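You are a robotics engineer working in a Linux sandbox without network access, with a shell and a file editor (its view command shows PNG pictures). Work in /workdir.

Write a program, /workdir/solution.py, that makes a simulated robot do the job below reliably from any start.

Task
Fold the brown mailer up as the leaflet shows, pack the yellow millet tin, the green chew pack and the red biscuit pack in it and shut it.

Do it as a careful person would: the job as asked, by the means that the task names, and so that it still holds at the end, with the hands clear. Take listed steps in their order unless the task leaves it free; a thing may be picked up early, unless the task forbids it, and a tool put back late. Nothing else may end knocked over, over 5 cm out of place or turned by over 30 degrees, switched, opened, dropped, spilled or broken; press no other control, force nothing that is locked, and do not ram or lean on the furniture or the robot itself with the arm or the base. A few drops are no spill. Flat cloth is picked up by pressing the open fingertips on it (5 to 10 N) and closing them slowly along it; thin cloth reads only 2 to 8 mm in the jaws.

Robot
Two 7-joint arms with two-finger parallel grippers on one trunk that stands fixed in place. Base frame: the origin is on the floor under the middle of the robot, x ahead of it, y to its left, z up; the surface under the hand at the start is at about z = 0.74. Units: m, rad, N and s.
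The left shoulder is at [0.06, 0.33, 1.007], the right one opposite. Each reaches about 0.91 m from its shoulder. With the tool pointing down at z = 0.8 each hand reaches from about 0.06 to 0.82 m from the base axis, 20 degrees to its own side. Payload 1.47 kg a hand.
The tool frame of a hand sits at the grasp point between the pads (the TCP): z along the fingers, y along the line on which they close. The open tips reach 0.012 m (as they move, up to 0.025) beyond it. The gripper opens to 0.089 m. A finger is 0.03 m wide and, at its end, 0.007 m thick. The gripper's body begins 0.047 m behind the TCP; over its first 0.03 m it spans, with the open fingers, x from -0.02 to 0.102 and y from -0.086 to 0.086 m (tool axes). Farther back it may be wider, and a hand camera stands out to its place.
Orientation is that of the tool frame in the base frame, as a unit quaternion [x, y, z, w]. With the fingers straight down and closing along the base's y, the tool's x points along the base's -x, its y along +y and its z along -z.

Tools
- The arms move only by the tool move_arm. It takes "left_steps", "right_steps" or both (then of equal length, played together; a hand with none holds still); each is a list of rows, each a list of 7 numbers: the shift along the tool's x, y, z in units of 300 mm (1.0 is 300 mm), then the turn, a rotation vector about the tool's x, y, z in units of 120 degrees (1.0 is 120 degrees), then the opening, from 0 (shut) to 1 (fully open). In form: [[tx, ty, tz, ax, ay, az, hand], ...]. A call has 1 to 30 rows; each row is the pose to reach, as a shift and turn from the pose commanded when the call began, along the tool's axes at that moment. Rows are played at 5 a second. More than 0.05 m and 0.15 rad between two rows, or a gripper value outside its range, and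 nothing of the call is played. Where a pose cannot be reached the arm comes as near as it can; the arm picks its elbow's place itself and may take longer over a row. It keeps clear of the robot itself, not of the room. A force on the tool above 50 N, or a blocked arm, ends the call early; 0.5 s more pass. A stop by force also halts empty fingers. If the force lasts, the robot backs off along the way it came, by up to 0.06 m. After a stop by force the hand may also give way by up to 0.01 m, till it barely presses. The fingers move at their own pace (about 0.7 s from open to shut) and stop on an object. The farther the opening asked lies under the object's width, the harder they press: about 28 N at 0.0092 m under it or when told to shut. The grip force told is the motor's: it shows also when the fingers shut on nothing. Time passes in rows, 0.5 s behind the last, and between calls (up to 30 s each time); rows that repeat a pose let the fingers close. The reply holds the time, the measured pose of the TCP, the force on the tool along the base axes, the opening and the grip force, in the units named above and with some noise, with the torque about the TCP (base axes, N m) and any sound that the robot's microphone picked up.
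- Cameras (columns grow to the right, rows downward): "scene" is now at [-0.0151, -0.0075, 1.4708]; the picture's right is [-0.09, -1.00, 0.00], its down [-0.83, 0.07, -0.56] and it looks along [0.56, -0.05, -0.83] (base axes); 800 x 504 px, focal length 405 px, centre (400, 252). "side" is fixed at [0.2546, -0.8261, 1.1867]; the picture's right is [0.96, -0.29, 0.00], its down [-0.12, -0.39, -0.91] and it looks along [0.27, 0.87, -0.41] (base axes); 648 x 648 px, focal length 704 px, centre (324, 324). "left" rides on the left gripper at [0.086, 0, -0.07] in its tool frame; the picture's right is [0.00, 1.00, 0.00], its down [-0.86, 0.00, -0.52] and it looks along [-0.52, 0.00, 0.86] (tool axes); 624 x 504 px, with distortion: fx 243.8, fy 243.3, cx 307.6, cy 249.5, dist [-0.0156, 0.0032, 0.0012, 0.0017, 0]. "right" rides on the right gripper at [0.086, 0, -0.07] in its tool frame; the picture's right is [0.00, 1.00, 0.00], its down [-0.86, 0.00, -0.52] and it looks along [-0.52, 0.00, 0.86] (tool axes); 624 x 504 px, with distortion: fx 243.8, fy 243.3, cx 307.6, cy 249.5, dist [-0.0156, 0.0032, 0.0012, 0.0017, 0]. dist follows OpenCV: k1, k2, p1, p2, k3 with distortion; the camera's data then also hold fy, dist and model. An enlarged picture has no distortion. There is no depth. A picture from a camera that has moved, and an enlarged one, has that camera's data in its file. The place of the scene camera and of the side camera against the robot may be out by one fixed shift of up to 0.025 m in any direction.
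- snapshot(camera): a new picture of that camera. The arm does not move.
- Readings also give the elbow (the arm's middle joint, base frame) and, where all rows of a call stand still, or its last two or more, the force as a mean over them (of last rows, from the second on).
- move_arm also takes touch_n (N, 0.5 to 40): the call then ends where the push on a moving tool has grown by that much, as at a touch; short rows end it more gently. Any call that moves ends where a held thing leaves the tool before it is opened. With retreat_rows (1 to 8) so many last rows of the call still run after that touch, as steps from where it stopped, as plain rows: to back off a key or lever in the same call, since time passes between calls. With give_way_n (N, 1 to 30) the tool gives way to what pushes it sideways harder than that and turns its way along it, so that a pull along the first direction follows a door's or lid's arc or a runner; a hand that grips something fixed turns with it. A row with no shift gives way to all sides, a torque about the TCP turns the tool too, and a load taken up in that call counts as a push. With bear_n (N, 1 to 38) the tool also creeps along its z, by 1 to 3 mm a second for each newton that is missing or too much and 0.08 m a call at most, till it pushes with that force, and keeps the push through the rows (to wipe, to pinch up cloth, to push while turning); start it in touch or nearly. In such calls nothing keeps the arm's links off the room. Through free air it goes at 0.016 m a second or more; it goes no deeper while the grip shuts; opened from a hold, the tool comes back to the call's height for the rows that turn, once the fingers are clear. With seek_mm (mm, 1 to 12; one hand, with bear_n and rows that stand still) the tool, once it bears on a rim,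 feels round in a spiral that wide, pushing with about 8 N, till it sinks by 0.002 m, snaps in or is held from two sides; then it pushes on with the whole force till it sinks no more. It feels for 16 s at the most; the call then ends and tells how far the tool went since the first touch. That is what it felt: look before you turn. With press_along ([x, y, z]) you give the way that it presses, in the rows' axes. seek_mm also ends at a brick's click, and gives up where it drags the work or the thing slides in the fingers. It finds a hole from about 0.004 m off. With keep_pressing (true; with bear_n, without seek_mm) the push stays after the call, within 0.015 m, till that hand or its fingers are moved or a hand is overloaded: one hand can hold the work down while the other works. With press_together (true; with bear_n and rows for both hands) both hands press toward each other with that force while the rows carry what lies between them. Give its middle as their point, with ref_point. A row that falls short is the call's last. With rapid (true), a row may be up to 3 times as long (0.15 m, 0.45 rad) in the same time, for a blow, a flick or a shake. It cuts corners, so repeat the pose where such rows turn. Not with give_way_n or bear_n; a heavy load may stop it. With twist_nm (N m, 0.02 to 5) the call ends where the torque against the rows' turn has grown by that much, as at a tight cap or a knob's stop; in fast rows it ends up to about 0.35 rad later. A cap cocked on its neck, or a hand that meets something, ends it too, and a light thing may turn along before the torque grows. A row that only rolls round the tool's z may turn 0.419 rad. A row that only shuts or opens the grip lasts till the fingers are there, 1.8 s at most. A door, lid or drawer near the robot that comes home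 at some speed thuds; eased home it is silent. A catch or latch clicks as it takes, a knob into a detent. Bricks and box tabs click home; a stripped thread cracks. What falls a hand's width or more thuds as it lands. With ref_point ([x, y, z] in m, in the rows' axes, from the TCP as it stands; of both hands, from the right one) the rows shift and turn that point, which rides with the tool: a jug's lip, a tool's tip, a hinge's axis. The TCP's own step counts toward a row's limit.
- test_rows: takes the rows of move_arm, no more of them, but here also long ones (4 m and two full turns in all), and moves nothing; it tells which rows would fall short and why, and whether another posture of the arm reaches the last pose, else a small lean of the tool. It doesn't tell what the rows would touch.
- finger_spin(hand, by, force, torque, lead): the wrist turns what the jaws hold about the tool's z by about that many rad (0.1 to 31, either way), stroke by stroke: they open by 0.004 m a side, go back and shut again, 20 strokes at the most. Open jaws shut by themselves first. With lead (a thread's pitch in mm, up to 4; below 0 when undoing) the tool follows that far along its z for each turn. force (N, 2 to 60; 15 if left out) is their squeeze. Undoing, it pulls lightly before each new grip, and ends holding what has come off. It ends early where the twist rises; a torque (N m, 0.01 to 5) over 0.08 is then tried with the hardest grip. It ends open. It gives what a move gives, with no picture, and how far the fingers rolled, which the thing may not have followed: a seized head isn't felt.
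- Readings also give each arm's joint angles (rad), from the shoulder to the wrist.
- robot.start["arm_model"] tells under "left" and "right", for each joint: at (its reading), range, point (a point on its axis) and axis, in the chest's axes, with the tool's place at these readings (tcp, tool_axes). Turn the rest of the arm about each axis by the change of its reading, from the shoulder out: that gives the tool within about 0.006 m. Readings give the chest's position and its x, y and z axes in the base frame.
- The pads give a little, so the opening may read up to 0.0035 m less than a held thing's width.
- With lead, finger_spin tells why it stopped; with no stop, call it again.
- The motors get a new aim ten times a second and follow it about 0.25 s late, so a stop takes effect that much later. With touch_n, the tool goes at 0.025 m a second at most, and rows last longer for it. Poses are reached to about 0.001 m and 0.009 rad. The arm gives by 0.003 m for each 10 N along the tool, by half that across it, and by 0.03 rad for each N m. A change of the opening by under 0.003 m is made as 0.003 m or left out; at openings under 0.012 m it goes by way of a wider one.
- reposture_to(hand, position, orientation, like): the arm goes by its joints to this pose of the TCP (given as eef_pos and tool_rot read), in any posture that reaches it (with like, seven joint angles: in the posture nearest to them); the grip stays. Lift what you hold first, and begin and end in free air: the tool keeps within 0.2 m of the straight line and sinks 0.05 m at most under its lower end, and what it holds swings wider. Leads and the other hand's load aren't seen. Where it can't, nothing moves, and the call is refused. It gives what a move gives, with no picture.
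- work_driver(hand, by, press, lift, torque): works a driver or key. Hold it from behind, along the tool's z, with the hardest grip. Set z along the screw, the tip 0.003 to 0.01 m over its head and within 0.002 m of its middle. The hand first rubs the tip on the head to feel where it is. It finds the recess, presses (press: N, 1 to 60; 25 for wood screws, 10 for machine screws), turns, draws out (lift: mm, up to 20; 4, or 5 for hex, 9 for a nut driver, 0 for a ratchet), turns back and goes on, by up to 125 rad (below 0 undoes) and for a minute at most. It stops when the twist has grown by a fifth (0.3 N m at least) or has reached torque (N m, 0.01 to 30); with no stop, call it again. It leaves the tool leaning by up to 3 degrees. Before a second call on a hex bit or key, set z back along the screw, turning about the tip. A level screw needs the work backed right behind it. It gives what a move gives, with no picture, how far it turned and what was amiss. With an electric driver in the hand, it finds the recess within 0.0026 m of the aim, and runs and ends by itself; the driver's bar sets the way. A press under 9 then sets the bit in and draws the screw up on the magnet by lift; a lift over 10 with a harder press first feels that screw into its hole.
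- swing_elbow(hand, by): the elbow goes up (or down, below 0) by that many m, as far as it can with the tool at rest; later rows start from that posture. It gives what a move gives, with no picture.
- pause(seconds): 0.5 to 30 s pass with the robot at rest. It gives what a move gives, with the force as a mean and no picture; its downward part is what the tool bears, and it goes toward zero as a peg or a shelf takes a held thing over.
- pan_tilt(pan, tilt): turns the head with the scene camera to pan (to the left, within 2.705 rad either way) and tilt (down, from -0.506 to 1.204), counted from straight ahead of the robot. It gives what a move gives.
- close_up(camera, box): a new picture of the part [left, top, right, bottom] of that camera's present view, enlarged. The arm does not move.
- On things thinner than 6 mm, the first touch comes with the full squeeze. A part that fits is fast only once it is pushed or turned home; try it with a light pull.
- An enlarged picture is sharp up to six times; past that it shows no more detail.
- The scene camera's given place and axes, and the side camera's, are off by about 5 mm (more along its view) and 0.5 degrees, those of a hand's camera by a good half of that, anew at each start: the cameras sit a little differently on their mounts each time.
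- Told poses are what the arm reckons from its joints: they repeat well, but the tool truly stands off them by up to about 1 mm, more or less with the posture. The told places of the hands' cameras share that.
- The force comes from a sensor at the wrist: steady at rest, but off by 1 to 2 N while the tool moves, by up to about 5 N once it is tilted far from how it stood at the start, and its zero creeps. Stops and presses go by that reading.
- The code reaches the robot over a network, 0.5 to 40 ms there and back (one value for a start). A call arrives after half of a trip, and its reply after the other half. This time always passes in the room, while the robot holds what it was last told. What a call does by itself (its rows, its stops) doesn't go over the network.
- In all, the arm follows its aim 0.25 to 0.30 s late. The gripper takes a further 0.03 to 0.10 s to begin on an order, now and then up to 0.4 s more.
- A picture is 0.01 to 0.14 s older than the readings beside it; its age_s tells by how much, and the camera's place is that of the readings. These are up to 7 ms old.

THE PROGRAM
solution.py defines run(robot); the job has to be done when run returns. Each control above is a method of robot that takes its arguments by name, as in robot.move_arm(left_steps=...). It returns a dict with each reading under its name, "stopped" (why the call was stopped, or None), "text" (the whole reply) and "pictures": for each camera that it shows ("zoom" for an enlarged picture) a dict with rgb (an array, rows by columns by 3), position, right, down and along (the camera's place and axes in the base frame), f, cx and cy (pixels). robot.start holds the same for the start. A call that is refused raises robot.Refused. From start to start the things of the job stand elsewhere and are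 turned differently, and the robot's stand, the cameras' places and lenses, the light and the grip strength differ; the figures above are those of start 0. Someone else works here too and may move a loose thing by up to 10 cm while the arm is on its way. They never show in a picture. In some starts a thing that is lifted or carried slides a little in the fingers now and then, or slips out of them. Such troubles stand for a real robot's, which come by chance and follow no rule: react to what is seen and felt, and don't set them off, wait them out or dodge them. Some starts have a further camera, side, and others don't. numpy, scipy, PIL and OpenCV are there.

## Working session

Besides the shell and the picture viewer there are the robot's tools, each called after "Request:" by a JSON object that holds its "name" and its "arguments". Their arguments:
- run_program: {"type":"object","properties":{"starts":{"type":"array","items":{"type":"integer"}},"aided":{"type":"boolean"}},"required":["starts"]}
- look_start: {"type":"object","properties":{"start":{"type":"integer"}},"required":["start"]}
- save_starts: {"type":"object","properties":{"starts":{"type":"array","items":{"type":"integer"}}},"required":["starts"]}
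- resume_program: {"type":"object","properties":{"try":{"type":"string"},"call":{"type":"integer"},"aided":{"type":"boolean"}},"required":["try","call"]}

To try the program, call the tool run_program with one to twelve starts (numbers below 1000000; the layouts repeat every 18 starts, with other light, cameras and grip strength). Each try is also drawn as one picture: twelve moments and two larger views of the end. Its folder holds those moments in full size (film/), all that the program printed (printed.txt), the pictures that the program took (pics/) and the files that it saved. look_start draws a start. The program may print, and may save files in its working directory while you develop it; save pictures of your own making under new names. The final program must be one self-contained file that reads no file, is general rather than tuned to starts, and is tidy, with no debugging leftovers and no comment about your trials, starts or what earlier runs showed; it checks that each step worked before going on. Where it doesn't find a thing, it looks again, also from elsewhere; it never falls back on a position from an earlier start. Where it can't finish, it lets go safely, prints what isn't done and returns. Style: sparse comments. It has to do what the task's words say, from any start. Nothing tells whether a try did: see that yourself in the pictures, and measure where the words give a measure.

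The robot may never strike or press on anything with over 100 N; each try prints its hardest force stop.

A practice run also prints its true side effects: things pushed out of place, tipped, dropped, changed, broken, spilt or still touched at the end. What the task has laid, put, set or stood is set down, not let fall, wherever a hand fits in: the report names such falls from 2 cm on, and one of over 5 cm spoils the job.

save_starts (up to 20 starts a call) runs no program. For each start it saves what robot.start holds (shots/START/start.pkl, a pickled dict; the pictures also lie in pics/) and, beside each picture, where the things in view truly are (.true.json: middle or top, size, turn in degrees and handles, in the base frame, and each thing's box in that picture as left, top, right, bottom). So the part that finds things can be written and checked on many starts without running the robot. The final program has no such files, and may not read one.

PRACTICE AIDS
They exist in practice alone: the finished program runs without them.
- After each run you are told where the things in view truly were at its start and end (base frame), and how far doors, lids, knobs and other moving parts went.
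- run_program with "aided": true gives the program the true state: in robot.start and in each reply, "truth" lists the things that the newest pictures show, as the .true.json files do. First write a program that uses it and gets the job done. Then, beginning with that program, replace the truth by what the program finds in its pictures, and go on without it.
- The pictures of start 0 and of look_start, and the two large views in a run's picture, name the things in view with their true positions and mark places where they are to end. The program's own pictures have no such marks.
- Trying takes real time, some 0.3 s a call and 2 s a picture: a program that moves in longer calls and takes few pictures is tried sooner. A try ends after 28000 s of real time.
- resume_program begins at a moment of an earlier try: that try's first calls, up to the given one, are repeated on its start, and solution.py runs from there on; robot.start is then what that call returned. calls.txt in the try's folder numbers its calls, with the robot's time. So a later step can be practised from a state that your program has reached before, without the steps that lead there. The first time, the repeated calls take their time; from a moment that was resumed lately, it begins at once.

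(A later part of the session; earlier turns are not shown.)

Request:
{"name": "run_program", "arguments": {"starts": [1,6,9,14,15,16], "aided": true}}

```text
start 1: the program ran to its end; ended at 796 s after 404 calls; force stops 0; side effects: none; picture: runs/048_start1/film.png
truly, at the start (base frame, m): brown mailer middle [0.512, -0.081, 0.741], turned -59.0 degrees; yellow millet tin middle [0.528, 0.185, 0.748], turned 78.0 degrees; brown mailer inside top [0.516, -0.079, 0.743], turned -59.0 degrees; green chew pack middle [0.645, -0.358, 0.748], turned 148.0 degrees; red biscuit pack middle [0.742, -0.332, 0.748], turned -37.0 degrees; brown mailer left outer wall middle [0.445, 0.032, 0.741], turned to -0.0 degrees (shut 90.0, open 0.0); brown mailer left wall top middle [0.426, 0.063, 0.741], turned to 0.0 degrees (shut 90.0, open 0.0); brown mailer left inner wall middle [0.408, 0.094, 0.741], turned to 0.0 degrees (shut 90.0, open 0.0); brown mailer left back ear middle [0.527, 0.067, 0.741], turned to 0.0 degrees (shut 90.0, open 0.0); brown mailer left front ear middle [0.375, -0.023, 0.741], turned to -0.0 degrees (shut 90.0, open 0.0); brown mailer right front ear middle [0.498, -0.229, 0.741], turned to -0.0 degrees (shut 90.0, open 0.0); brown mailer left lid wing middle [0.608, 0.106, 0.741], turned to 0.0 degrees (shut 90.0, open 0.0); brown mailer right inner wall middle [0.617, -0.256, 0.741], turned to 0.0 degrees (shut 90.0, open 0.0); brown mailer back wall middle [0.589, -0.035, 0.741], turned to -0.0 degrees (shut 90.0, open 0.0); brown mailer right wall top middle [0.598, -0.225, 0.741], turned to 0.0 degrees (shut 90.0, open 0.0); brown mailer right outer wall middle [0.58, -0.194, 0.741], turned to -0.0 degrees (shut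 90.0, open 0.0)
truly, at the end (base frame, m): brown mailer middle [0.507, -0.005, 0.741], turned -93.0 degrees; yellow millet tin middle [0.507, -0.011, 0.751], turned -104.0 degrees; brown mailer inside top [0.511, -0.006, 0.743], turned -93.0 degrees; green chew pack middle [0.506, -0.064, 0.751], turned -2.0 degrees; red biscuit pack middle [0.511, 0.052, 0.751], turned 176.0 degrees; brown mailer right wall top middle [0.502, -0.1, 0.807], turned to 90.6 degrees (shut 90.0, open 0.0); brown mailer left wall top middle [0.512, 0.09, 0.808], turned to 87.7 degrees (shut 90.0, open 0.0); brown mailer right front ear middle [0.471, -0.099, 0.773], turned to 89.5 degrees (shut 90.0, open 0.0); brown mailer right lid wing middle [0.503, -0.092, 0.783], turned to 89.8 degrees (shut 90.0, open 0.0); brown mailer right outer wall middle [0.502, -0.104, 0.775], turned to 89.6 degrees (shut 90.0, open 0.0); brown mailer left front ear middle [0.481, 0.091, 0.773], turned to 89.5 degrees (shut 90.0, open 0.0); brown mailer right inner wall middle [0.503, -0.097, 0.775], turned to 88.8 degrees (shut 90.0, open 0.0); brown mailer left outer wall middle [0.513, 0.093, 0.775], turned to 89.6 degrees (shut 90.0, open 0.0); brown mailer left lid wing middle [0.512, 0.081, 0.783], turned to 90.5 degrees (shut 90.0, open 0.0); brown mailer right back ear middle [0.533, -0.102, 0.773], turned to 89.5 degrees (shut 90.0, open 0.0); brown mailer left inner wall middle [0.512, 0.086, 0.775], turned to 91.7 degrees (shut 90.0, open 0.0)
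truly, parts that move: brown mailer left outer wall turns from 90 (shut) to 0 (open) degrees: -0 at the start, -0.1 to 90.4 on the way, 89.6 at the end; brown mailer left wall top turns from 90 (shut) to 0 (open) degrees: 0 at the start, -0.5 to 92.2 on the way, 87.7 at the end; brown mailer left inner wall turns from 90 (shut) to 0 (open) degrees: 0 at the start, 0 to 109.9 on the way, 91.7 at the end; brown mailer left back ear turns from 90 (shut) to 0 (open) degrees: 0 at the start, -11.2 to 159.2 on the way, 89.5 at the end; brown mailer left front ear turns from 90 (shut) to 0 (open) degrees: -0 at the start, -19.7 to 168 on the way, 89.5 at the end; brown mailer right front ear turns from 90 (shut) to 0 (open) degrees: -0 at the start, -19.7 to 168 on the way, 89.5 at the end; brown mailer left lid wing turns from 90 (shut) to 0 (open) degrees: 0 at the start, 0 to 172 on the way, 90.5 at the end; brown mailer right inner wall turns from 90 (shut) to 0 (open) degrees: 0 at the start, 0 to 109 on the way, 88.8 at the end
1 Rwing=88 Fr[ 1.3  0.9 -0.2] Fl[-0.8 -1.3  2. ]
#344 top d[-1.9  1.9]/0.5 front=90 lid=-4 Rwing=172 Fr[ 0.7 -1.1  0.3] Fl[-2.   0.2  2.8]
#345 free d[-0.8  0.6]/0.4 lid=-1 Rwing=90 Fl[-0.3 -0.2  1.2]
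== folding the right wing True calls 331-352
#352 CHECK d[0. 0.]/0.0 Louter=90 Ltop=88 Linner=92 LbE=90 LfE=90 RfE=90 Rinner=89 back=89 Rtop=91 Router=90 front=90 RbE=90 Rwing=90
#359 at d[ 0.  -0.3]/0.1  Fr[-0.1 -0.3  1.3]
#360 90 d[ 0.  -0.5]/0.1 Lwing=89 Fr[ 0.8 -1.2  1.9] Fl[-1.6  0.8 -0.1]
#361 top d[0.8 0.9]/-0.6 Lwing=172 lid=-4 Fr[2.1 0.7 3. ] Fl[-0.7 -1.6  0.2]
#362 free d[-0.5 -0.4]/0.3 Lwing=91 lid=-1 Fr[ 0.4 -0.8  3.5]
#367 flap w=3.2 d[-0.2  0.1]/-0.2 flap=1
#368 104 d[0.8 3.8]/-1.0 front=89 lid=9 flap=98 Fr[-0.5  4.5  0.4] Fl[ 0.7 -6.   3.9] !r:body-flap0,body-Rwing0 !l:link-flap3,link-Lwing0
#371 free d[-0.7 -0. ]/0.0 front=90 lid=0 flap=51 Fr[ 1.1 -1.   1.5]
== folding the left wing and the flap True calls 352-378
#378 CHECK d[0. 0.]/0.0 Louter=90 Ltop=88 Linner=92 LbE=90 LfE=90 RfE=90 Lwing=90 Rinner=89 back=89 Rtop=91 Router=90 front=90 RbE=90 flap=51 Rwing=90
#385 tuck (0, 80) w=51.6 d[0. 0.]/0.0 lid=4 flap=73 Fr[-0.1 -0.5  1.8] Fl[-0.4 -1.  16. ]
#386 tuck (2, 105) w=42.4 d[0. 0.]/0.0 flap=100 Fr[ 0.3 -1.   3.8] Fl[-0.5 -0.8 15.8]
#387 tuck (12, 114) w=42.4 d[0. 0.]/0.0 back=91 lid=11 flap=110 Fr[-0.2 -0.7  4.1] Fl[-0.5 -0.7 15.8]
#388 tuck (34, 114) w=48.4 d[ 0.1 -0.1]/-0.5 lid=26 flap=113 Fr[0.5 0.5 5.1] Fl[-0.6 -0.7 15.7]
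#389 tuck (57, 114) w=48.0 d[ 0.1 -0.1]/-0.5 lid=51 flap=115 Fr[ 0.9 -0.2  3. ] Fl[-0.7 -0.6 15.7]
#390 tuck (67, 110) w=52.8 d[ 0.1 -0.1]/-0.5 lid=61 flap=110 Fr[ 0.6 -2.5  4.9] Fl[-0.6 -0.5 15.5]
#391 down 69 d[ 0.1 -0.1]/-0.5 front=89 lid=63 flap=105 Fr[0.  1.9 3.8] Fl[-0.7 -0.8 15.6]
#392 down 78 d[ 0.1 -0.1]/-0.5 lid=73 flap=102 Fr[0.1 0.8 3.6] Fl[-0.8 -0.6 15.6]
#393 down 86 d[ 0.1 -0.1]/-0.5 lid=82 flap=97 Fr[ 0.4 -0.2  3.1] Fl[-0.9 -0.6 15.6]
#394 down 92 d[ 0.1 -0.1]/-0.5 lid=89 flap=91 Fr[ 0.7 -0.5  3.6] Fl[-0.8 -0.5 15.4]
#395 free d[ 0.1 -0.1]/-0.5  Fl[-0.9 -1.  16.1]
#400 press z=68.3 d[-0.   0.1]/-0.2 
== shutting the lid True calls 378-404
#404 CHECK d[0. 0.]/0.0 Louter=90 Ltop=88 Linner=92 LbE=90 LfE=90 RfE=90 Lwing=90 Rinner=89 back=91 Rtop=91 Router=90 front=89 lid=89 RbE=90 flap=91 Rwing=90
DONE [('gre', array([58.6,  1.9, 11. ]), np.float64(91.19593801359593)), ('red', array([-57.4,   0.5,  11. ]), np.float64(269.19593801359593)), ('yel', array([ 5.7, -0. , 11. ]), np.float64(-10.804061986404065))]

start 6: the program ran to its end; ended at 584 s after 300 calls; force stops 0; side effects: none; picture: runs/048_start6/film.png
truly, at the start (base frame, m): brown mailer middle [0.512, -0.15, 0.741], turned -119.0 degrees; yellow millet tin middle [0.728, 0.05, 0.748], turned -129.0 degrees; brown mailer inside top [0.516, -0.152, 0.743], turned -119.0 degrees; green chew pack middle [0.38, -0.453, 0.748], turned 158.0 degrees; red biscuit pack middle [0.556, -0.489, 0.748], turned 130.0 degrees; brown mailer right inner wall middle [0.415, -0.329, 0.741], turned to 0.0 degrees (shut 90.0, open 0.0); brown mailer right wall top middle [0.432, -0.297, 0.741], turned to -0.0 degrees (shut 90.0, open 0.0); brown mailer right back ear middle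 [0.532, -0.298, 0.742], turned to -0.0 degrees (shut 90.0, open 0.0); brown mailer right outer wall middle [0.449, -0.265, 0.741], turned to -0.0 degrees (shut 90.0, open 0.0); brown mailer right lid wing middle [0.615, -0.333, 0.742], turned to 0.0 degrees (shut 90.0, open 0.0); brown mailer left front ear middle [0.493, -0.002, 0.741], turned to -0.0 degrees (shut 90.0, open 0.0); brown mailer right front ear middle [0.377, -0.213, 0.741], turned to -0.0 degrees (shut 90.0, open 0.0); brown mailer front wall middle [0.434, -0.107, 0.741], turned to 0.0 degrees (shut 90.0, open 0.0); brown mailer back wall middle [0.591, -0.193, 0.742], turned to 0.0 degrees (shut 90.0, open 0.0); brown mailer left outer wall middle [0.575, -0.035, 0.741], turned to -0.0 degrees (shut 90.0, open 0.0); brown mailer lid middle [0.668, -0.235, 0.742], turned to -0.0 degrees (shut 90.0, open 0.0)
truly, at the end (base frame, m): brown mailer middle [0.501, -0.003, 0.741], turned -93.0 degrees; yellow millet tin middle [0.66, 0.34, 0.748], turned -129.0 degrees; brown mailer inside top [0.505, -0.003, 0.743], turned -93.0 degrees; green chew pack middle [0.499, -0.063, 0.751], turned -3.0 degrees; red biscuit pack middle [0.452, -0.265, 0.748], turned -136.0 degrees; brown mailer right outer wall middle [0.496, -0.101, 0.775], turned to 89.6 degrees (shut 90.0, open 0.0); brown mailer right front ear middle [0.465, -0.096, 0.773], turned to 89.5 degrees (shut 90.0, open 0.0); brown mailer right wall top middle [0.497, -0.098, 0.807], turned to 91.0 degrees (shut 90.0, open 0.0); brown mailer right inner wall middle [0.497, -0.094, 0.775], turned to 88.4 degrees (shut 90.0, open 0.0); brown mailer right back ear middle [0.528, -0.1, 0.773], turned to 89.5 degrees (shut 90.0, open 0.0); brown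 mailer right lid wing middle [0.554, -0.117, 0.863], turned to 1.2 degrees (shut 90.0, open 0.0); brown mailer left lid wing middle [0.566, 0.105, 0.863], turned to -0.4 degrees (shut 90.0, open 0.0); brown mailer left wall top middle [0.506, 0.092, 0.808], turned to 89.6 degrees (shut 90.0, open 0.0); brown mailer front wall middle [0.445, 0.0, 0.774], turned to 89.3 degrees (shut 90.0, open 0.0); brown mailer left front ear middle [0.475, 0.094, 0.773], turned to 89.5 degrees (shut 90.0, open 0.0); brown mailer left outer wall middle [0.506, 0.096, 0.775], turned to 89.6 degrees (shut 90.0, open 0.0)
truly, parts that move: brown mailer right inner wall turns from 90 (shut) to 0 (open) degrees: 0 at the start, 0 to 109.8 on the way, 88.4 at the end; brown mailer right wall top turns from 90 (shut) to 0 (open) degrees: -0 at the start, -0 to 99.4 on the way, 91 at the end; brown mailer right back ear turns from 90 (shut) to 0 (open) degrees: -0 at the start, -12.5 to 159.2 on the way, 89.5 at the end; brown mailer right outer wall turns from 90 (shut) to 0 (open) degrees: -0 at the start, -0 to 90.4 on the way, 89.6 at the end; brown mailer right lid wing turns from 90 (shut) to 0 (open) degrees: 0 at the start, -1.4 to 7.5 on the way, 1.2 at the end; brown mailer left front ear turns from 90 (shut) to 0 (open) degrees: -0 at the start, -14.7 to 167.5 on the way, 89.5 at the end; brown mailer right front ear turns from 90 (shut) to 0 (open) degrees: -0 at the start, -14.7 to 167.8 on the way, 89.5 at the end; brown mailer front wall turns from 90 (shut) to 0 (open) degrees: 0 at the start, 0 to 144.2 on the way, 89.3 at the end
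10 Fr[ 0.8 -0.7  4.6]
#227 150 w=33.4 d[-0.   1.3]/-0.0 Ltop=98 Linner=52 Fr[0.4 0.3 3.8] !aa8 !l:link-Louter3
#228 pinch w=9.1 d[-1.   0.9]/-0.3 Ltop=70 Linner=110 Fr[-0.3  1.   2.7] Fl[-1.3  0.1  1.5] !aa20 !l:link-Louter2,link-Ltop4,body-Ltop3
  >>#230 heard: click, click
#231 pressed z=21.1 d[-1.   0.2]/-0.0 Ltop=81 Linner=98 Fr[ 0.1 -0.5  3.8] Fl[-0.4  0.3  7.1] !aa22 !l:body-LfE1,body-Louter0,body-Ltop0,body-Linner0
#236 released d[-1.   0.2]/-0.0 Ltop=90 Linner=89 Fr[-0.1  0.5  3.7]
== rolling the left wall True calls 208-243
#243 CHECK d[0. 0.]/0.0 RbE=83 LfE=90 RfE=87 front=88 back=87 Louter=90 Ltop=90 Linner=89 LbE=90 Fl[-0.7  1.   1.1]
#246 pinch w=9.5 d[-0. -0.]/-0.2  Fl[-0.2 -0.9  2.4]
#251 under d[-0.1  0.9]/-0.1 tilt1 Rinner=5 Rtop=5 Router=10 Fl[-0.7 -0.   3.1]
#252 outer d[-0.1  0.7]/-0.0 Router=88 RfE=89 Fl[-0.2  0.3  3.5]
#253 top d[-0.8  1.4]/-0.3 Rinner=10 Rtop=79 RbE=90 Router=90 Fr[ 0.2 -0.3  1.5] Fl[-1.2 -1.6  6.2]
#254 150 w=33.8 d[-0.8  1.4]/0.4 Rinner=49 Rtop=99 Fr[ 0.5 -1.1  2.8] Fl[-1.5 -2.1  6.4] !aa3
#255 pinch w=9.1 d[0.6 1.4]/0.3 Rinner=110 Rtop=70 Fr[ 1.3 -0.6  3.2] Fl[0.8 0.7 4.6] !aa15 !r:link-Router4,body-Rtop3,link-Rinner4,body-Rinner4
  >>#257 heard: click, click
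#258 pressed z=21.0 d[-0.  -0.3]/-0.0 Rinner=98 Rtop=81 Fr[ 0.1 -0.9  6.8] Fl[-0.2 -0.4  4.1] !aa17 !r:body-RfE1,body-Router1,body-Rtop0,body-Rinner1
#263 released d[-0.4 -0.3]/-0.0 Rinner=88 Rtop=91 Fl[0.5 0.9 2.1] !aa24
== rolling the right wall True calls 243-270
#270 CHECK d[0. 0.]/0.0 Rinner=88 Rtop=91 RbE=90 Router=90 LfE=90 RfE=90 front=89 back=89 Louter=90 Ltop=90 Linner=90 LbE=90
#275 took green chew pack w=33.4 grip=12.9 d[0.  0.3]/0.0 
  >>#284 stopped in row 5 (right hand): the force on the tool changed by as much as was asked; the commanded pose now lies on the row's line, as far along as the tool got
#284 put dz=1.0 w=33.4 d[0. 0.]/0.0 
== packing the green chew pack True calls 270-289
#289 CHECK d[0. 0.]/0.0 Rinner=88 Rtop=91 RbE=90 Router=90 LfE=90 RfE=90 front=89 back=89 Louter=90 Ltop=90 Linner=90 LbE=90
#296 took red biscuit pack w=41.0 grip=10.1 d[0.  0.3]/0.0 
  >>#299 stopped in row 14 (right hand): the held thing left the tool; the commanded pose is now the measured one
FAILED packing the red biscuit pack stopped in row 14 (right hand): the held thing left the tool; the commanded pose is now the measured one
#299 CHECK d[-0.   0.1]/-0.0 Rinner=88 Rtop=91 RbE=90 Router=90 LfE=90 RfE=90 front=89 back=89 Louter=90 Ltop=90 Linner=90 LbE=90

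start 9: the program ran to its end; ended at 162 s after 108 calls; force stops 1, the hardest at 50 N; side effects: treat mailer is still touched; treat mailer back is still touched; treat mailer lid is still touched; picture: runs/048_start9/film.png
truly, at the start (base frame, m): brown mailer middle [0.621, -0.06, 0.741], turned 107.0 degrees; yellow millet tin middle [0.528, 0.264, 0.748], turned -130.0 degrees; brown mailer inside top [0.617, -0.062, 0.743], turned 107.0 degrees; green chew pack middle [0.514, -0.427, 0.748], turned -33.0 degrees; red biscuit pack middle [0.63, -0.379, 0.748], turned 61.0 degrees; brown mailer left lid wing middle [0.485, -0.22, 0.741], turned to 0.0 degrees (shut 90.0, open 0.0); brown mailer left back ear middle [0.573, -0.201, 0.741], turned to 0.0 degrees (shut 90.0, open 0.0); brown mailer lid middle [0.452, -0.113, 0.741], turned to -0.0 degrees (shut 90.0, open 0.0); brown mailer left inner wall middle [0.682, -0.255, 0.741], turned to 0.0 degrees (shut 90.0, open 0.0); brown mailer left wall top middle [0.671, -0.221, 0.741], turned to 0.0 degrees (shut 90.0, open 0.0); brown mailer left outer wall middle [0.66, -0.186, 0.741], turned to -0.0 degrees (shut 90.0, open 0.0); brown mailer tuck flap middle [0.371, -0.138, 0.741], turned to -0.0 degrees (shut 90.0, open 0.0); brown mailer back wall middle [0.536, -0.087, 0.741], turned to -0.0 degrees (shut 90.0, open 0.0); brown mailer right lid wing middle [0.418, -0.007, 0.741], turned to 0.0 degrees (shut 90.0, open 0.0); brown mailer right back ear middle [0.501, 0.028, 0.741], turned to 0.0 degrees (shut 90.0, open 0.0); brown mailer left front ear middle [0.741, -0.149, 0.741], turned to -0.0 degrees (shut 90.0, open 0.0)
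truly, at the end (base frame, m): brown mailer middle [0.463, 0.031, 0.742], turned -130.0 degrees; yellow millet tin middle [0.52, 0.339, 0.748], turned -130.0 degrees; brown mailer inside top [0.466, 0.029, 0.743], turned -130.0 degrees; green chew pack middle [0.514, -0.427, 0.748], turned -33.0 degrees; red biscuit pack middle [0.63, -0.379, 0.748], turned 61.0 degrees; brown mailer right back ear middle [0.455, -0.118, 0.742], turned to 1.3 degrees (shut 90.0, open 0.0); brown mailer right lid wing middle [0.529, -0.168, 0.742], turned to 1.4 degrees (shut 90.0, open 0.0); brown mailer left front ear middle [0.472, 0.18, 0.742], turned to 0.1 degrees (shut 90.0, open 0.0); brown mailer left outer wall middle [0.547, 0.132, 0.742], turned to 0.0 degrees (shut 90.0, open 0.0); brown mailer front wall middle [0.395, 0.088, 0.742], turned to 0.1 degrees (shut 90.0, open 0.0); brown mailer back wall middle [0.532, -0.026, 0.741], turned to -0.0 degrees (shut 90.0, open 0.0); brown mailer lid middle [0.6, -0.082, 0.741], turned to 0.0 degrees (shut 90.0, open 0.0); brown mailer left wall top middle [0.571, 0.16, 0.742], turned to 0.0 degrees (shut 90.0, open 0.0); brown mailer right outer wall middle [0.379, -0.07, 0.742], turned to 0.1 degrees (shut 90.0, open 0.0); brown mailer left back ear middle [0.608, 0.067, 0.742], turned to 0.4 degrees (shut 90.0, open 0.0); brown mailer left inner wall middle [0.594, 0.188, 0.742], turned to 0.0 degrees (shut 90.0, open 0.0)
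truly, parts that move: brown mailer left lid wing turns from 90 (shut) to 0 (open) degrees: 0 at the start, 0 to 0.5 on the way, 0.5 at the end; brown mailer left back ear turns from 90 (shut) to 0 (open) degrees: 0 at the start, 0 to 0.4 on the way, 0.4 at the end; brown mailer lid turns from 90 (shut) to 0 (open) degrees: -0 at the start, -0 to -0 on the way, 0 at the end; brown mailer left inner wall turns from 90 (shut) to 0 (open) degrees: 0 at the start, 0 to 0 on the way, 0 at the end; brown mailer left wall top turns from 90 (shut) to 0 (open) degrees: 0 at the start, 0 to 0 on the way, 0 at the end; brown mailer left outer wall turns from 90 (shut) to 0 (open) degrees: -0 at the start, -0 to -0 on the way, 0 at the end; brown mailer tuck flap turns from 90 (shut) to 0 (open) degrees: -0 at the start, -0 to 0.4 on the way, 0.4 at the end; brown mailer back wall turns from 90 (shut) to 0 (open) degrees: -0 at the start, -0 to -0 on the way, -0 at the end
layout 9
#14 calib d[-0.4  0.1]/0.2 
#16 calib d[-0.4  0.1]/0.2 
#26 took yellow millet tin w=50.0 grip=17.5 d[-0.5  0.2]/0.1 
  >>#30 stopped in row 6 (left hand): the force on the tool changed by as much as was asked; the commanded pose now lies on the row's line, as far along as the tool got
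#30 put dz=-1.8 w=50.0 d[-0.5  0.2]/0.1 
== making room True calls 19-33
#33 CHECK d[0. 0.]/0.0 
#34 line [-90.   73.7] 162.9 d[0. 0.]/0.0 
#47 dragged d[81.5 55.8]/0.3  Fr[-3.4 -1.6  7.7] Fl[-1.4 -1.8  6.6]
#49 line [-11.2  12.5] 162.6 d[0. 0.]/0.0 
#56 dragged d[39.   3.9]/34.1  Fr[-2.   3.1  8.5] Fl[ 0.8 -3.9  6.6]
#58 line [-9.9 -1.7] 128.2 d[0. 0.]/0.0 
#66 dragged d[12.7 -5.2]/24.7  Fr[1.6 3.5 8.8] Fl[-0.5 -4.5  7.8]
#68 line [-20.5  -5.3] 103.4 d[0. 0.]/0.0 
#77 dragged d[ 6.5 -1.4]/19.7  Fr[ 3.6  3.2 10.3] Fl[-2.8 -2.7  6.4]
#79 line [-29.8  -7.2] 83.7 d[0. 0.]/0.0 
#88 dragged d[23.9  2.3]/0.2  Fr[-2.8  0.7  6.1] Fl[-2.4 -1.3  6.3]
#90 line [-4.7 -1.5] 83.6 d[0. 0.]/0.0 
#97 dragged d[11.6  4.3]/23.9  Fr[3.7 1.6 8.4] Fl[-3.5 -1.1  6.7]
#99 line [-11.3  -2. ] 59.4 d[0. 0.]/0.0 
  >>#107 stopped in row 15 (right hand): the force on the tool passed its limit at 50 N (the readings are from after the stop); the commanded pose is now the measured one
FAILED raising the front wall stopped in row 15 (right hand): the force on the tool passed its limit at 50 N (the readings are from after the stop); the commanded pose is now the measured one
#107 CHECK d[16.2  1.8]/19.9 Rwing=1 RbE=1 Fr[0.9 0.2 3.7] Fl[ 0.  -0.4  1.4]

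start 14: the program ran to its end; ended at 845 s after 423 calls; force stops 0; side effects: none; picture: runs/048_start14/film.png
truly, at the start (base frame, m): brown mailer middle [0.541, 0.049, 0.741], turned -20.0 degrees; yellow millet tin middle [0.503, 0.408, 0.748], turned 16.0 degrees; brown mailer inside top [0.542, 0.053, 0.743], turned -20.0 degrees; green chew pack middle [0.591, -0.259, 0.748], turned 139.0 degrees; red biscuit pack middle [0.686, -0.194, 0.748], turned 99.0 degrees; brown mailer left back ear middle [0.458, 0.173, 0.741], turned to 0.0 degrees (shut 90.0, open 0.0); brown mailer left outer wall middle [0.417, 0.093, 0.741], turned to -0.0 degrees (shut 90.0, open 0.0); brown mailer left wall top middle [0.383, 0.106, 0.741], turned to 0.0 degrees (shut 90.0, open 0.0); brown mailer left inner wall middle [0.349, 0.118, 0.741], turned to 0.0 degrees (shut 90.0, open 0.0); brown mailer left lid wing middle [0.496, 0.254, 0.741], turned to 0.0 degrees (shut 90.0, open 0.0); brown mailer back wall middle [0.571, 0.134, 0.741], turned to -0.0 degrees (shut 90.0, open 0.0); brown mailer left front ear middle [0.398, 0.007, 0.741], turned to -0.0 degrees (shut 90.0, open 0.0); brown mailer lid middle [0.601, 0.216, 0.741], turned to -0.0 degrees (shut 90.0, open 0.0); brown mailer front wall middle [0.511, -0.035, 0.741], turned to 0.0 degrees (shut 90.0, open 0.0); brown mailer tuck flap middle [0.629, 0.296, 0.741], turned to -0.0 degrees (shut 90.0, open 0.0); brown mailer right back ear middle [0.684, 0.092, 0.741], turned to 0.0 degrees (shut 90.0, open 0.0)
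truly, at the end (base frame, m): brown mailer middle [0.505, -0.013, 0.741], turned -94.0 degrees; yellow millet tin middle [0.502, -0.016, 0.751], turned -177.0 degrees; brown mailer inside top [0.509, -0.013, 0.743], turned -94.0 degrees; green chew pack middle [0.502, -0.074, 0.751], turned -3.0 degrees; red biscuit pack middle [0.509, 0.043, 0.751], turned 177.0 degrees; brown mailer right wall top middle [0.498, -0.107, 0.808], turned to 89.6 degrees (shut 90.0, open 0.0); brown mailer left wall top middle [0.512, 0.082, 0.808], turned to 86.1 degrees (shut 90.0, open 0.0); brown mailer right outer wall middle [0.497, -0.111, 0.775], turned to 89.6 degrees (shut 90.0, open 0.0); brown mailer right front ear middle [0.466, -0.105, 0.773], turned to 89.5 degrees (shut 90.0, open 0.0); brown mailer right lid wing middle [0.499, -0.099, 0.782], turned to 90.2 degrees (shut 90.0, open 0.0); brown mailer right inner wall middle [0.498, -0.104, 0.775], turned to 89.8 degrees (shut 90.0, open 0.0); brown mailer right back ear middle [0.528, -0.11, 0.773], turned to 89.5 degrees (shut 90.0, open 0.0); brown mailer left front ear middle [0.48, 0.085, 0.773], turned to 89.5 degrees (shut 90.0, open 0.0); brown mailer left outer wall middle [0.512, 0.086, 0.775], turned to 89.6 degrees (shut 90.0, open 0.0); brown mailer left lid wing middle [0.512, 0.074, 0.782], turned to 89.8 degrees (shut 90.0, open 0.0); brown mailer left inner wall middle [0.511, 0.079, 0.776], turned to 93.3 degrees (shut 90.0, open 0.0)
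truly, parts that move: brown mailer left back ear turns from 90 (shut) to 0 (open) degrees: 0 at the start, -13.2 to 161.1 on the way, 89.5 at the end; brown mailer left outer wall turns from 90 (shut) to 0 (open) degrees: -0 at the start, -0.3 to 90.4 on the way, 89.6 at the end; brown mailer left wall top turns from 90 (shut) to 0 (open) degrees: 0 at the start, -0.6 to 91.1 on the way, 86.1 at the end; brown mailer left inner wall turns from 90 (shut) to 0 (open) degrees: 0 at the start, 0 to 110 on the way, 93.3 at the end; brown mailer left lid wing turns from 90 (shut) to 0 (open) degrees: 0 at the start, -0.3 to 172 on the way, 89.8 at the end; brown mailer back wall turns from 90 (shut) to 0 (open) degrees: -0 at the start, -0 to 143.3 on the way, 91.1 at the end; brown mailer left front ear turns from 90 (shut) to 0 (open) degrees: -0 at the start, -15.3 to 167.3 on the way, 89.5 at the end; brown mailer lid turns from 90 (shut) to 0 (open) degrees: -0 at the start, -3.9 to 90.3 on the way, 90.3 at the end
1]/0.2 
#361 90 d[-0.2 -0.1]/0.1 tilt1 front=91 Rwing=89 Fr[ 1.1  0.5 -0.1] Fl[-1.3 -0.4  0.2]
#362 top d[-0.1  1.1]/0.8 lid=-4 front=90 Rwing=172 Fr[ 0.2 -1.5 -0.4] Fl[-1.6  1.3  2.8]
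#363 free d[ 0.5 -0.3]/0.5 lid=-1 Rwing=90 Fl[ 0.  -0.3  2.8]
== folding the right wing True calls 349-370
#370 CHECK d[0. 0.]/0.0 LbE=90 Louter=90 Ltop=87 Linner=93 back=89 LfE=90 front=90 RbE=90 RfE=90 Rwing=90 Router=90 Rtop=90 Rinner=90 Fr[ 1.3 -0.   0.4]
#377 at d[0. 0.]/0.0  Fr[ 2.1 -1.   5.2]
#378 90 d[-0.2 -0.5]/0.3 Lwing=89 Fr[ 1.4 -1.6  5.8] Fl[-0.9  0.7  0.2]
#379 top d[0.7 1.1]/-0.6 Lwing=172 lid=-4 Fr[1.5 0.3 4.1] Fl[-0.1 -1.6  0. ]
#380 free d[-0.2 -0.4]/0.4 Lwing=91 lid=-1 Fr[ 1.7 -0.6  5.5]
#385 flap w=3.2 d[-0.2 -0.3]/0.1 flap=1 Fr[-0.2 -0.4  3.9] Fl[ 0.6 -0.1  2.6]
#386 104 d[0.7 2.1]/-0.6 lid=10 flap=98 Fr[-0.7  3.9  1.3] Fl[ 0.9 -6.5  7.9] !r:link-flap3,body-flap0,body-Rwing0 !l:link-flap2,link-Lwing0
#389 free d[-0.5 -0.6]/0.2 Lwing=90 lid=1 flap=51 Fr[ 0.8 -1.3  4.9] !r:body-Rwing4
== folding the left wing and the flap True calls 370-396
#396 CHECK d[0. 0.]/0.0 LbE=90 Louter=90 Ltop=87 Linner=93 Lwing=90 back=89 LfE=90 front=90 flap=51 RbE=90 RfE=90 Rwing=90 Router=90 Rtop=90 Rinner=90
#404 tuck (0, 80) w=51.5 d[0. 0.]/0.0 lid=4 flap=75 Fr[-0.6 -0.5  2. ] Fl[ 0.5  0.  16.7]
#405 tuck (2, 105) w=42.5 d[0. 0.]/0.0 flap=102 Fr[-0.5 -0.5  3.8] Fl[-0.   0.2 16.7]
#406 tuck (12, 114) w=42.5 d[0. 0.]/0.0 back=91 lid=12 flap=113 Fr[-0.6 -0.1  4. ] Fl[ 0.3  0.2 16.9]
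#407 tuck (34, 114) w=47.3 d[ 0.1 -0.2]/-0.2 lid=28 flap=114 Fr[0.5 0.5 6.1] Fl[-1.8 -0.3 17.1]
#408 tuck (57, 114) w=47.3 d[3.8 0.4]/-0.2 lid=53 flap=116 Fr[1.6 0.6 2.9] Fl[-4.1 -0.7  1.5]
#409 tuck (67, 110) w=51.2 d[5.8 3.1]/0.2 lid=65 flap=109 Fr[ 1.  -1.7  3.7] Fl[-2.6  0.7  0.1]
#410 down 69 d[8.  1.8]/0.0 front=89 flap=105 Fr[1.6 0.3 3.6]
#411 down 78 d[8.  1.8]/0.0 lid=76 flap=101 Fr[1.  0.2 3.1]
#412 down 86 d[8.  1.8]/0.0 lid=83 flap=96 Fr[0.9 0.7 2.7]
#413 down 92 d[8.  1.8]/0.0 lid=90 flap=89 Fr[ 1.3 -0.   3.1]
#414 free d[8.  1.8]/0.0 
#419 press z=68.1 d[8.6 1.8]/-0.1  Fl[-0.   0.4 -1.2]
== shutting the lid True calls 396-423
#423 CHECK d[0. 0.]/0.0 LbE=90 Louter=90 Ltop=86 Linner=93 Lwing=90 back=91 LfE=90 lid=90 front=89 flap=89 RbE=90 RfE=90 Rwing=90 Router=90 Rtop=90 Rinner=90
DONE [('gre', array([61.,  2., 11.]), np.float64(91.37635038948414)), ('red', array([-56.2,   0. ,  11. ]), np.float64(271.3763503894842)), ('yel', array([ 3.2, -2.4, 11. ]), np.float64(-82.62364961051586))]

start 15: the program ran to its end; ended at 314 s after 173 calls; force stops 0; side effects: treat mailer front is still touched; picture: runs/048_start15/film.png
truly, at the start (base frame, m): brown mailer middle [0.422, -0.068, 0.741], turned -81.0 degrees; yellow millet tin middle [0.531, 0.177, 0.748], turned -142.0 degrees; brown mailer inside top [0.426, -0.067, 0.743], turned -81.0 degrees; green chew pack middle [0.317, -0.425, 0.748], turned 71.0 degrees; red biscuit pack middle [0.643, -0.36, 0.748], turned -33.0 degrees; brown mailer left back ear middle [0.49, 0.065, 0.741], turned to 0.0 degrees (shut 90.0, open 0.0); brown mailer left outer wall middle [0.401, 0.062, 0.741], turned to -0.0 degrees (shut 90.0, open 0.0); brown mailer left wall top middle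 [0.395, 0.098, 0.741], turned to 0.0 degrees (shut 90.0, open 0.0); brown mailer left inner wall middle [0.389, 0.133, 0.741], turned to 0.0 degrees (shut 90.0, open 0.0); brown mailer back wall middle [0.511, -0.053, 0.741], turned to -0.0 degrees (shut 90.0, open 0.0); brown mailer left lid wing middle [0.579, 0.071, 0.741], turned to 0.0 degrees (shut 90.0, open 0.0); brown mailer left front ear middle [0.316, 0.036, 0.741], turned to -0.0 degrees (shut 90.0, open 0.0); brown mailer lid middle [0.597, -0.039, 0.741], turned to -0.0 degrees (shut 90.0, open 0.0); brown mailer front wall middle [0.334, -0.083, 0.741], turned to 0.0 degrees (shut 90.0, open 0.0); brown mailer right front ear middle [0.355, -0.201, 0.741], turned to -0.0 degrees (shut 90.0, open 0.0); brown mailer right wall top middle [0.45, -0.233, 0.741], turned to 0.0 degrees (shut 90.0, open 0.0)
truly, at the end (base frame, m): brown mailer middle [0.495, 0.003, 0.742], turned -89.0 degrees; yellow millet tin middle [0.54, 0.34, 0.748], turned -142.0 degrees; brown mailer inside top [0.499, 0.003, 0.743], turned -89.0 degrees; green chew pack middle [0.317, -0.425, 0.748], turned 71.0 degrees; red biscuit pack middle [0.643, -0.36, 0.748], turned -33.0 degrees; brown mailer front wall middle [0.426, 0.002, 0.772], turned to 68.8 degrees (shut 90.0, open 0.0); brown mailer right front ear middle [0.452, -0.094, 0.78], turned to 86.0 degrees (shut 90.0, open 0.0); brown mailer right outer wall middle [0.497, -0.129, 0.742], turned to 0.7 degrees (shut 90.0, open 0.0); brown mailer right back ear middle [0.544, -0.095, 0.781], turned to 82.2 degrees (shut 90.0, open 0.0); brown mailer right wall top middle [0.497, -0.165, 0.742], turned to 0.1 degrees (shut 90.0, open 0.0); brown mailer back wall middle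 [0.566, 0.004, 0.771], turned to 63.7 degrees (shut 90.0, open 0.0); brown mailer left front ear middle [0.424, 0.122, 0.771], turned to -0.5 degrees (shut 90.0, open 0.0); brown mailer right inner wall middle [0.498, -0.201, 0.743], turned to 0.0 degrees (shut 90.0, open 0.0); brown mailer lid middle [0.604, 0.005, 0.85], turned to 0.2 degrees (shut 90.0, open 0.0); brown mailer left outer wall middle [0.492, 0.134, 0.742], turned to 0.1 degrees (shut 90.0, open 0.0); brown mailer right lid wing middle [0.606, -0.107, 0.85], turned to 1.4 degrees (shut 90.0, open 0.0)
truly, parts that move: brown mailer left back ear turns from 90 (shut) to 0 (open) degrees: 0 at the start, -13.7 to 0.1 on the way, -1.9 at the end; brown mailer left outer wall turns from 90 (shut) to 0 (open) degrees: -0 at the start, -0.3 to 0.3 on the way, 0.1 at the end; brown mailer left wall top turns from 90 (shut) to 0 (open) degrees: 0 at the start, -0.6 to 0.1 on the way, -0.5 at the end; brown mailer left inner wall turns from 90 (shut) to 0 (open) degrees: 0 at the start, 0 to 0.6 on the way, 0.5 at the end; brown mailer back wall turns from 90 (shut) to 0 (open) degrees: -0 at the start, -0 to 143.5 on the way, 63.7 at the end; brown mailer left lid wing turns from 90 (shut) to 0 (open) degrees: 0 at the start, 0 to 0 on the way, 0 at the end; brown mailer left front ear turns from 90 (shut) to 0 (open) degrees: -0 at the start, -9.1 to -0 on the way, -0.5 at the end; brown mailer lid turns from 90 (shut) to 0 (open) degrees: -0 at the start, -0.1 to 14.2 on the way, 0.2 at the end
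 4.1 0.5] Fl[-1.7 -2.5 17.8]
#108 carry 38 rad=4.1 tan=2.0 d[-0.  -0.8]/-0.2 back=30 lid=11 Rwing=7 Fr[0.8 4.5 1. ] Fl[-1.5 -2.4 17.7]
#109 carry 50 rad=4.5 tan=1.6 d[-0.  -0.8]/-0.2 back=42 Rwing=8 Fr[2.1 4.1 2.4] Fl[-1.7 -2.5 17.8]
#111 carry 65 rad=1.0 tan=1.1 d[-0.  -0.8]/-0.2 back=59 Rwing=7 Fr[1.9 1.4 0.4] Fl[-1.6 -2.4 17.6]
#112 carry 85 rad=-0.1 tan=1.1 d[-0.  -0.8]/-0.2 back=80 lid=9 Rwing=6 Fr[ 0.4  1.1 -0.2] Fl[-1.6 -2.1 17.4]
#113 carry 105 rad=0.5 tan=0.9 d[-0.  -0.8]/-0.2 back=103 lid=8 Fr[0.9 0.8 0.7] Fl[-1.9 -2.4 17.7]
== raising the back wall True calls 83-118
#118 CHECK d[0. 0.]/0.0 back=44 lid=1 front=46 Rwing=1
#124 122 d[-0.2  0.6]/0.4 lid=6 Rwing=6 Fr[0.5 0.9 0.6] Fl[-0.2 -0.9 20. ]
#126 over 142 d[-0.2 -0.2]/-0.1 LbE=-3 back=138 lid=1 RbE=-3 Rwing=2 Fr[0.6 3.3 5.9] Fl[-0.6 -0.9 20. ]
#127 over 148 d[-0.3 -0.5]/-0.4 LbE=-8 back=141 RbE=-8 Fr[1.8 5.1 8.6] Fl[-0.5 -0.9 19.8]
#128 over 153 d[-0.3 -0.5]/-0.4 LbE=-14 back=144 RbE=-14 Fr[ 3.2  3.3 13.6] Fl[-0.6 -0.8 19.9]
#130 free d[-0.1 -0.9]/-0.1 LbE=-2 back=78 RbE=-2 Fl[-0.5 -0.8 19.7]
#135 122 d[-0.   2.8]/0.6 front=122 Fr[ 0.  -3.2 -0.2] Fl[ 0.5 -0.4 19.4]
#137 over 142 d[-0.2  3. ]/0.6 LfE=-3 front=138 RfE=-3 Fr[ 1.2 -6.1  4.5] Fl[ 0.4 -0.  19.1]
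#138 over 148 d[-0.2  4.2]/0.8 LfE=-9 front=142 RfE=-9 Fr[ 1.7 -7.6  8.3] Fl[ 0.5  0.3 18.8]
#139 free d[-0.2  4.2]/0.8 LfE=-0 front=76 RfE=-0 Fl[ 0.5  0.1 19.3]
  >>#142 stopped in row 5 (left hand): the held thing left the tool; the commanded pose is now the measured one
== creasing the long walls True calls 118-144
#144 CHECK d[0. 0.]/0.0 LbE=-2 back=77 front=76 RbE=-2
#152 at d[-0.   0.2]/0.2 back=71 front=90 Fl[0.5 0.3 2.9]
#153 90 d[-0.8  0.2]/0.2 back=82 RbE=88 Fr[1.2 0.1 0. ] Fl[-1.7 -0.5  4.2]
#154 top d[-1.   0.8]/0.4 back=60 RbE=160 Fl[-1.8  0.8  4.9] !r:cam-Rwing2
#155 free d[ 0.  -0.2]/0.0 back=63 RbE=82 Fl[-0.8  0.5  3.7]
#157 at d[ 0.  -0.4]/0.2  Fl[0.6 0.5 3.2]
#158 90 d[-0.8  0.2]/0.2 RfE=88 Fl[-1.1  0.7  3.5]
#159 top d[-0.4 -0.2]/-0.1 RfE=166 Fl[-0.4  0.3  3.1]
#160 free d[ 0.  -0.4]/0.2 RfE=86 Fl[-0.1  0.3  3.1]
== folding the right ears True calls 144-168
#168 CHECK d[0. 0.]/0.0 LbE=-2 back=64 front=62 RfE=86 RbE=82
  >>#172 right hand out of reach, approached as far as the arm can: row 2 (row 2: joint 3 at its end (1 is at the shoulder); short by 0.007 m and 0.122 rad)
FAILED folding the left ears out of reach
#172 CHECK d[3.1 2.5]/-3.1 LbE=-2 back=64 front=69 RfE=86 RbE=82 Fr[-0.3  0.2  1.2] Fl[-0.8 -0.3  0. ] !q7r3.0

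start 16: the program ran to its end; ended at 169 s after 106 calls; force stops 0; side effects: treat mailer is still touched; picture: runs/048_start16/film.png
truly, at the start (base frame, m): brown mailer middle [0.572, 0.004, 0.741], turned -102.0 degrees; yellow millet tin middle [0.634, 0.356, 0.748], turned -116.0 degrees; brown mailer inside top [0.576, 0.003, 0.743], turned -102.0 degrees; green chew pack middle [0.595, -0.295, 0.748], turned -119.0 degrees; red biscuit pack middle [0.776, -0.224, 0.748], turned 151.0 degrees; brown mailer left front ear middle [0.511, 0.14, 0.741], turned to -0.0 degrees (shut 90.0, open 0.0); brown mailer front wall middle [0.485, 0.022, 0.741], turned to 0.0 degrees (shut 90.0, open 0.0); brown mailer left outer wall middle [0.6, 0.132, 0.741], turned to -0.0 degrees (shut 90.0, open 0.0); brown mailer left wall top middle [0.607, 0.168, 0.741], turned to 0.0 degrees (shut 90.0, open 0.0); brown mailer left inner wall middle [0.615, 0.203, 0.741], turned to 0.0 degrees (shut 90.0, open 0.0); brown mailer right inner wall middle [0.53, -0.195, 0.741], turned to 0.0 degrees (shut 90.0, open 0.0); brown mailer right front ear middle [0.461, -0.095, 0.741], turned to -0.0 degrees (shut 90.0, open 0.0); brown mailer right wall top middle [0.537, -0.16, 0.741], turned to 0.0 degrees (shut 90.0, open 0.0); brown mailer right outer wall middle [0.545, -0.125, 0.741], turned to -0.0 degrees (shut 90.0, open 0.0); brown mailer left back ear middle [0.684, 0.103, 0.741], turned to 0.0 degrees (shut 90.0, open 0.0); brown mailer back wall middle [0.66, -0.015, 0.741], turned to -0.0 degrees (shut 90.0, open 0.0)
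truly, at the end (base frame, m): brown mailer middle [0.505, -0.001, 0.741], turned -90.0 degrees; yellow millet tin middle [0.634, 0.356, 0.748], turned -116.0 degrees; brown mailer inside top [0.509, -0.001, 0.743], turned -90.0 degrees; green chew pack middle [0.598, -0.34, 0.748], turned -119.0 degrees; red biscuit pack middle [0.677, -0.439, 0.748], turned 151.0 degrees; brown mailer front wall middle [0.426, -0.001, 0.765], turned to 46.1 degrees (shut 90.0, open 0.0); brown mailer back wall middle [0.595, 0.0, 0.741], turned to 0.0 degrees (shut 90.0, open 0.0); brown mailer left outer wall middle [0.504, 0.131, 0.741], turned to 0.0 degrees (shut 90.0, open 0.0); brown mailer left front ear middle [0.426, 0.119, 0.764], turned to 0.0 degrees (shut 90.0, open 0.0); brown mailer right outer wall middle [0.506, -0.132, 0.742], turned to 0.1 degrees (shut 90.0, open 0.0); brown mailer right front ear middle [0.428, -0.121, 0.764], turned to 0.0 degrees (shut 90.0, open 0.0); brown mailer left back ear middle [0.593, 0.12, 0.742], turned to 0.0 degrees (shut 90.0, open 0.0); brown mailer left wall top middle [0.504, 0.167, 0.742], turned to 0.0 degrees (shut 90.0, open 0.0); brown mailer right back ear middle [0.594, -0.12, 0.742], turned to 0.0 degrees (shut 90.0, open 0.0); brown mailer right wall top middle [0.506, -0.169, 0.742], turned to 0.0 degrees (shut 90.0, open 0.0); brown mailer lid middle [0.683, 0.001, 0.742], turned to 0.0 degrees (shut 90.0, open 0.0)
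truly, parts that move: brown mailer left front ear turns from 90 (shut) to 0 (open) degrees: -0 at the start, -0 to -0 on the way, 0 at the end; brown mailer front wall turns from 90 (shut) to 0 (open) degrees: 0 at the start, 0 to 94.6 on the way, 46.1 at the end; brown mailer left outer wall turns from 90 (shut) to 0 (open) degrees: -0 at the start, -0 to -0 on the way, 0 at the end; brown mailer left wall top turns from 90 (shut) to 0 (open) degrees: 0 at the start, 0 to 0 on the way, 0 at the end; brown mailer left inner wall turns from 90 (shut) to 0 (open) degrees: 0 at the start, 0 to 0 on the way, -0 at the end; brown mailer right inner wall turns from 90 (shut) to 0 (open) degrees: 0 at the start, 0 to 0 on the way, 0 at the end; brown mailer right front ear turns from 90 (shut) to 0 (open) degrees: -0 at the start, -0 to -0 on the way, 0 at the end; brown mailer right wall top turns from 90 (shut) to 0 (open) degrees: 0 at the start, 0 to 0 on the way, 0 at the end
layout 16
#14 calib d[-0.1  0.4]/-0.1 
#16 calib d[-0.1  0.4]/-0.1 
#24 took green chew pack w=33.7 grip=10.4 d[-0.1  0.4]/-0.1 
  >>#28 stopped in row 6 (right hand): the force on the tool changed by as much as was asked; the commanded pose now lies on the row's line, as far along as the tool got
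#28 put dz=-0.2 w=33.7 d[-0.1  0.4]/-0.1 
#37 took red biscuit pack w=41.3 grip=7.5 d[-0.1  0.5]/-0.1 
  >>#41 stopped in row 6 (right hand): the force on the tool changed by as much as was asked; the commanded pose now lies on the row's line, as far along as the tool got
#41 put dz=-1.7 w=41.3 d[-0.1  0.5]/-0.1 
== making room True calls 19-44
#44 CHECK d[0. 0.]/0.0 
#45 line [-71.5   5.5] 12.1 d[0. 0.]/0.0 
#56 dragged d[ 15.3 -57.1]/10.1  Fr[0.2 2.8 6.2] Fl[-0.9  2.2  6.4]
#58 line [-11.9  -0.1] 1.7 d[0. 0.]/0.0 
#66 dragged d[ 1.3 -7.7]/1.1  Fr[0.2 2.5 5.6] Fl[0.3 2.4 5.6]
#68 line [-2.2  0.6] 0.6 d[0. 0.]/0.0 
#84 carry 8 rad=3.8 tan=2.4 d[-0.   0.8]/0.2 front=7 Fr[-0.8 -4.1 -1.8] Fl[-0.9 -0.8 19.3]
#86 carry 16 rad=4.7 tan=4.0 d[0.2 1. ]/0.4 front=14 Fr[ 0.8 -5.6 -2.6] Fl[-0.4 -0.4 18.9]
#88 carry 26 rad=5.3 tan=4.7 d[0.2 1.8]/0.9 front=23 Fr[ 2.1 -6.8 -1.9] Fl[ 0.1  0.8 18.6]
#89 carry 38 rad=6.5 tan=4.5 d[0.2 2.4]/1.0 front=36 Fr[ 2.  -7.9  0.4] Fl[-0.2  1.5 18.3]
#91 carry 55 rad=3.9 tan=3.8 d[0.2 2.4]/1.0 front=55 Fr[ 1.2 -5.4  1. ] Fl[ 0.2  1.5 18.2]
#93 carry 92 rad=0.1 tan=3.4 d[0.2 2.4]/1.0 front=95 Fr[ 0.1 -3.4  0.2] Fl[ 0.4  1.5 18.4]
== raising the front wall True calls 44-98
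#98 CHECK d[0. 0.]/0.0 front=46
  >>#105 right hand out of reach, approached as far as the arm can: row 12 (row 12: the arm is stretched; short by 0.014 m and 0.0 rad)
FAILED raising the back wall out of reach
#105 CHECK d[0. 0.]/0.0 front=46 Fl[-1.  -1.3 16.5]
```

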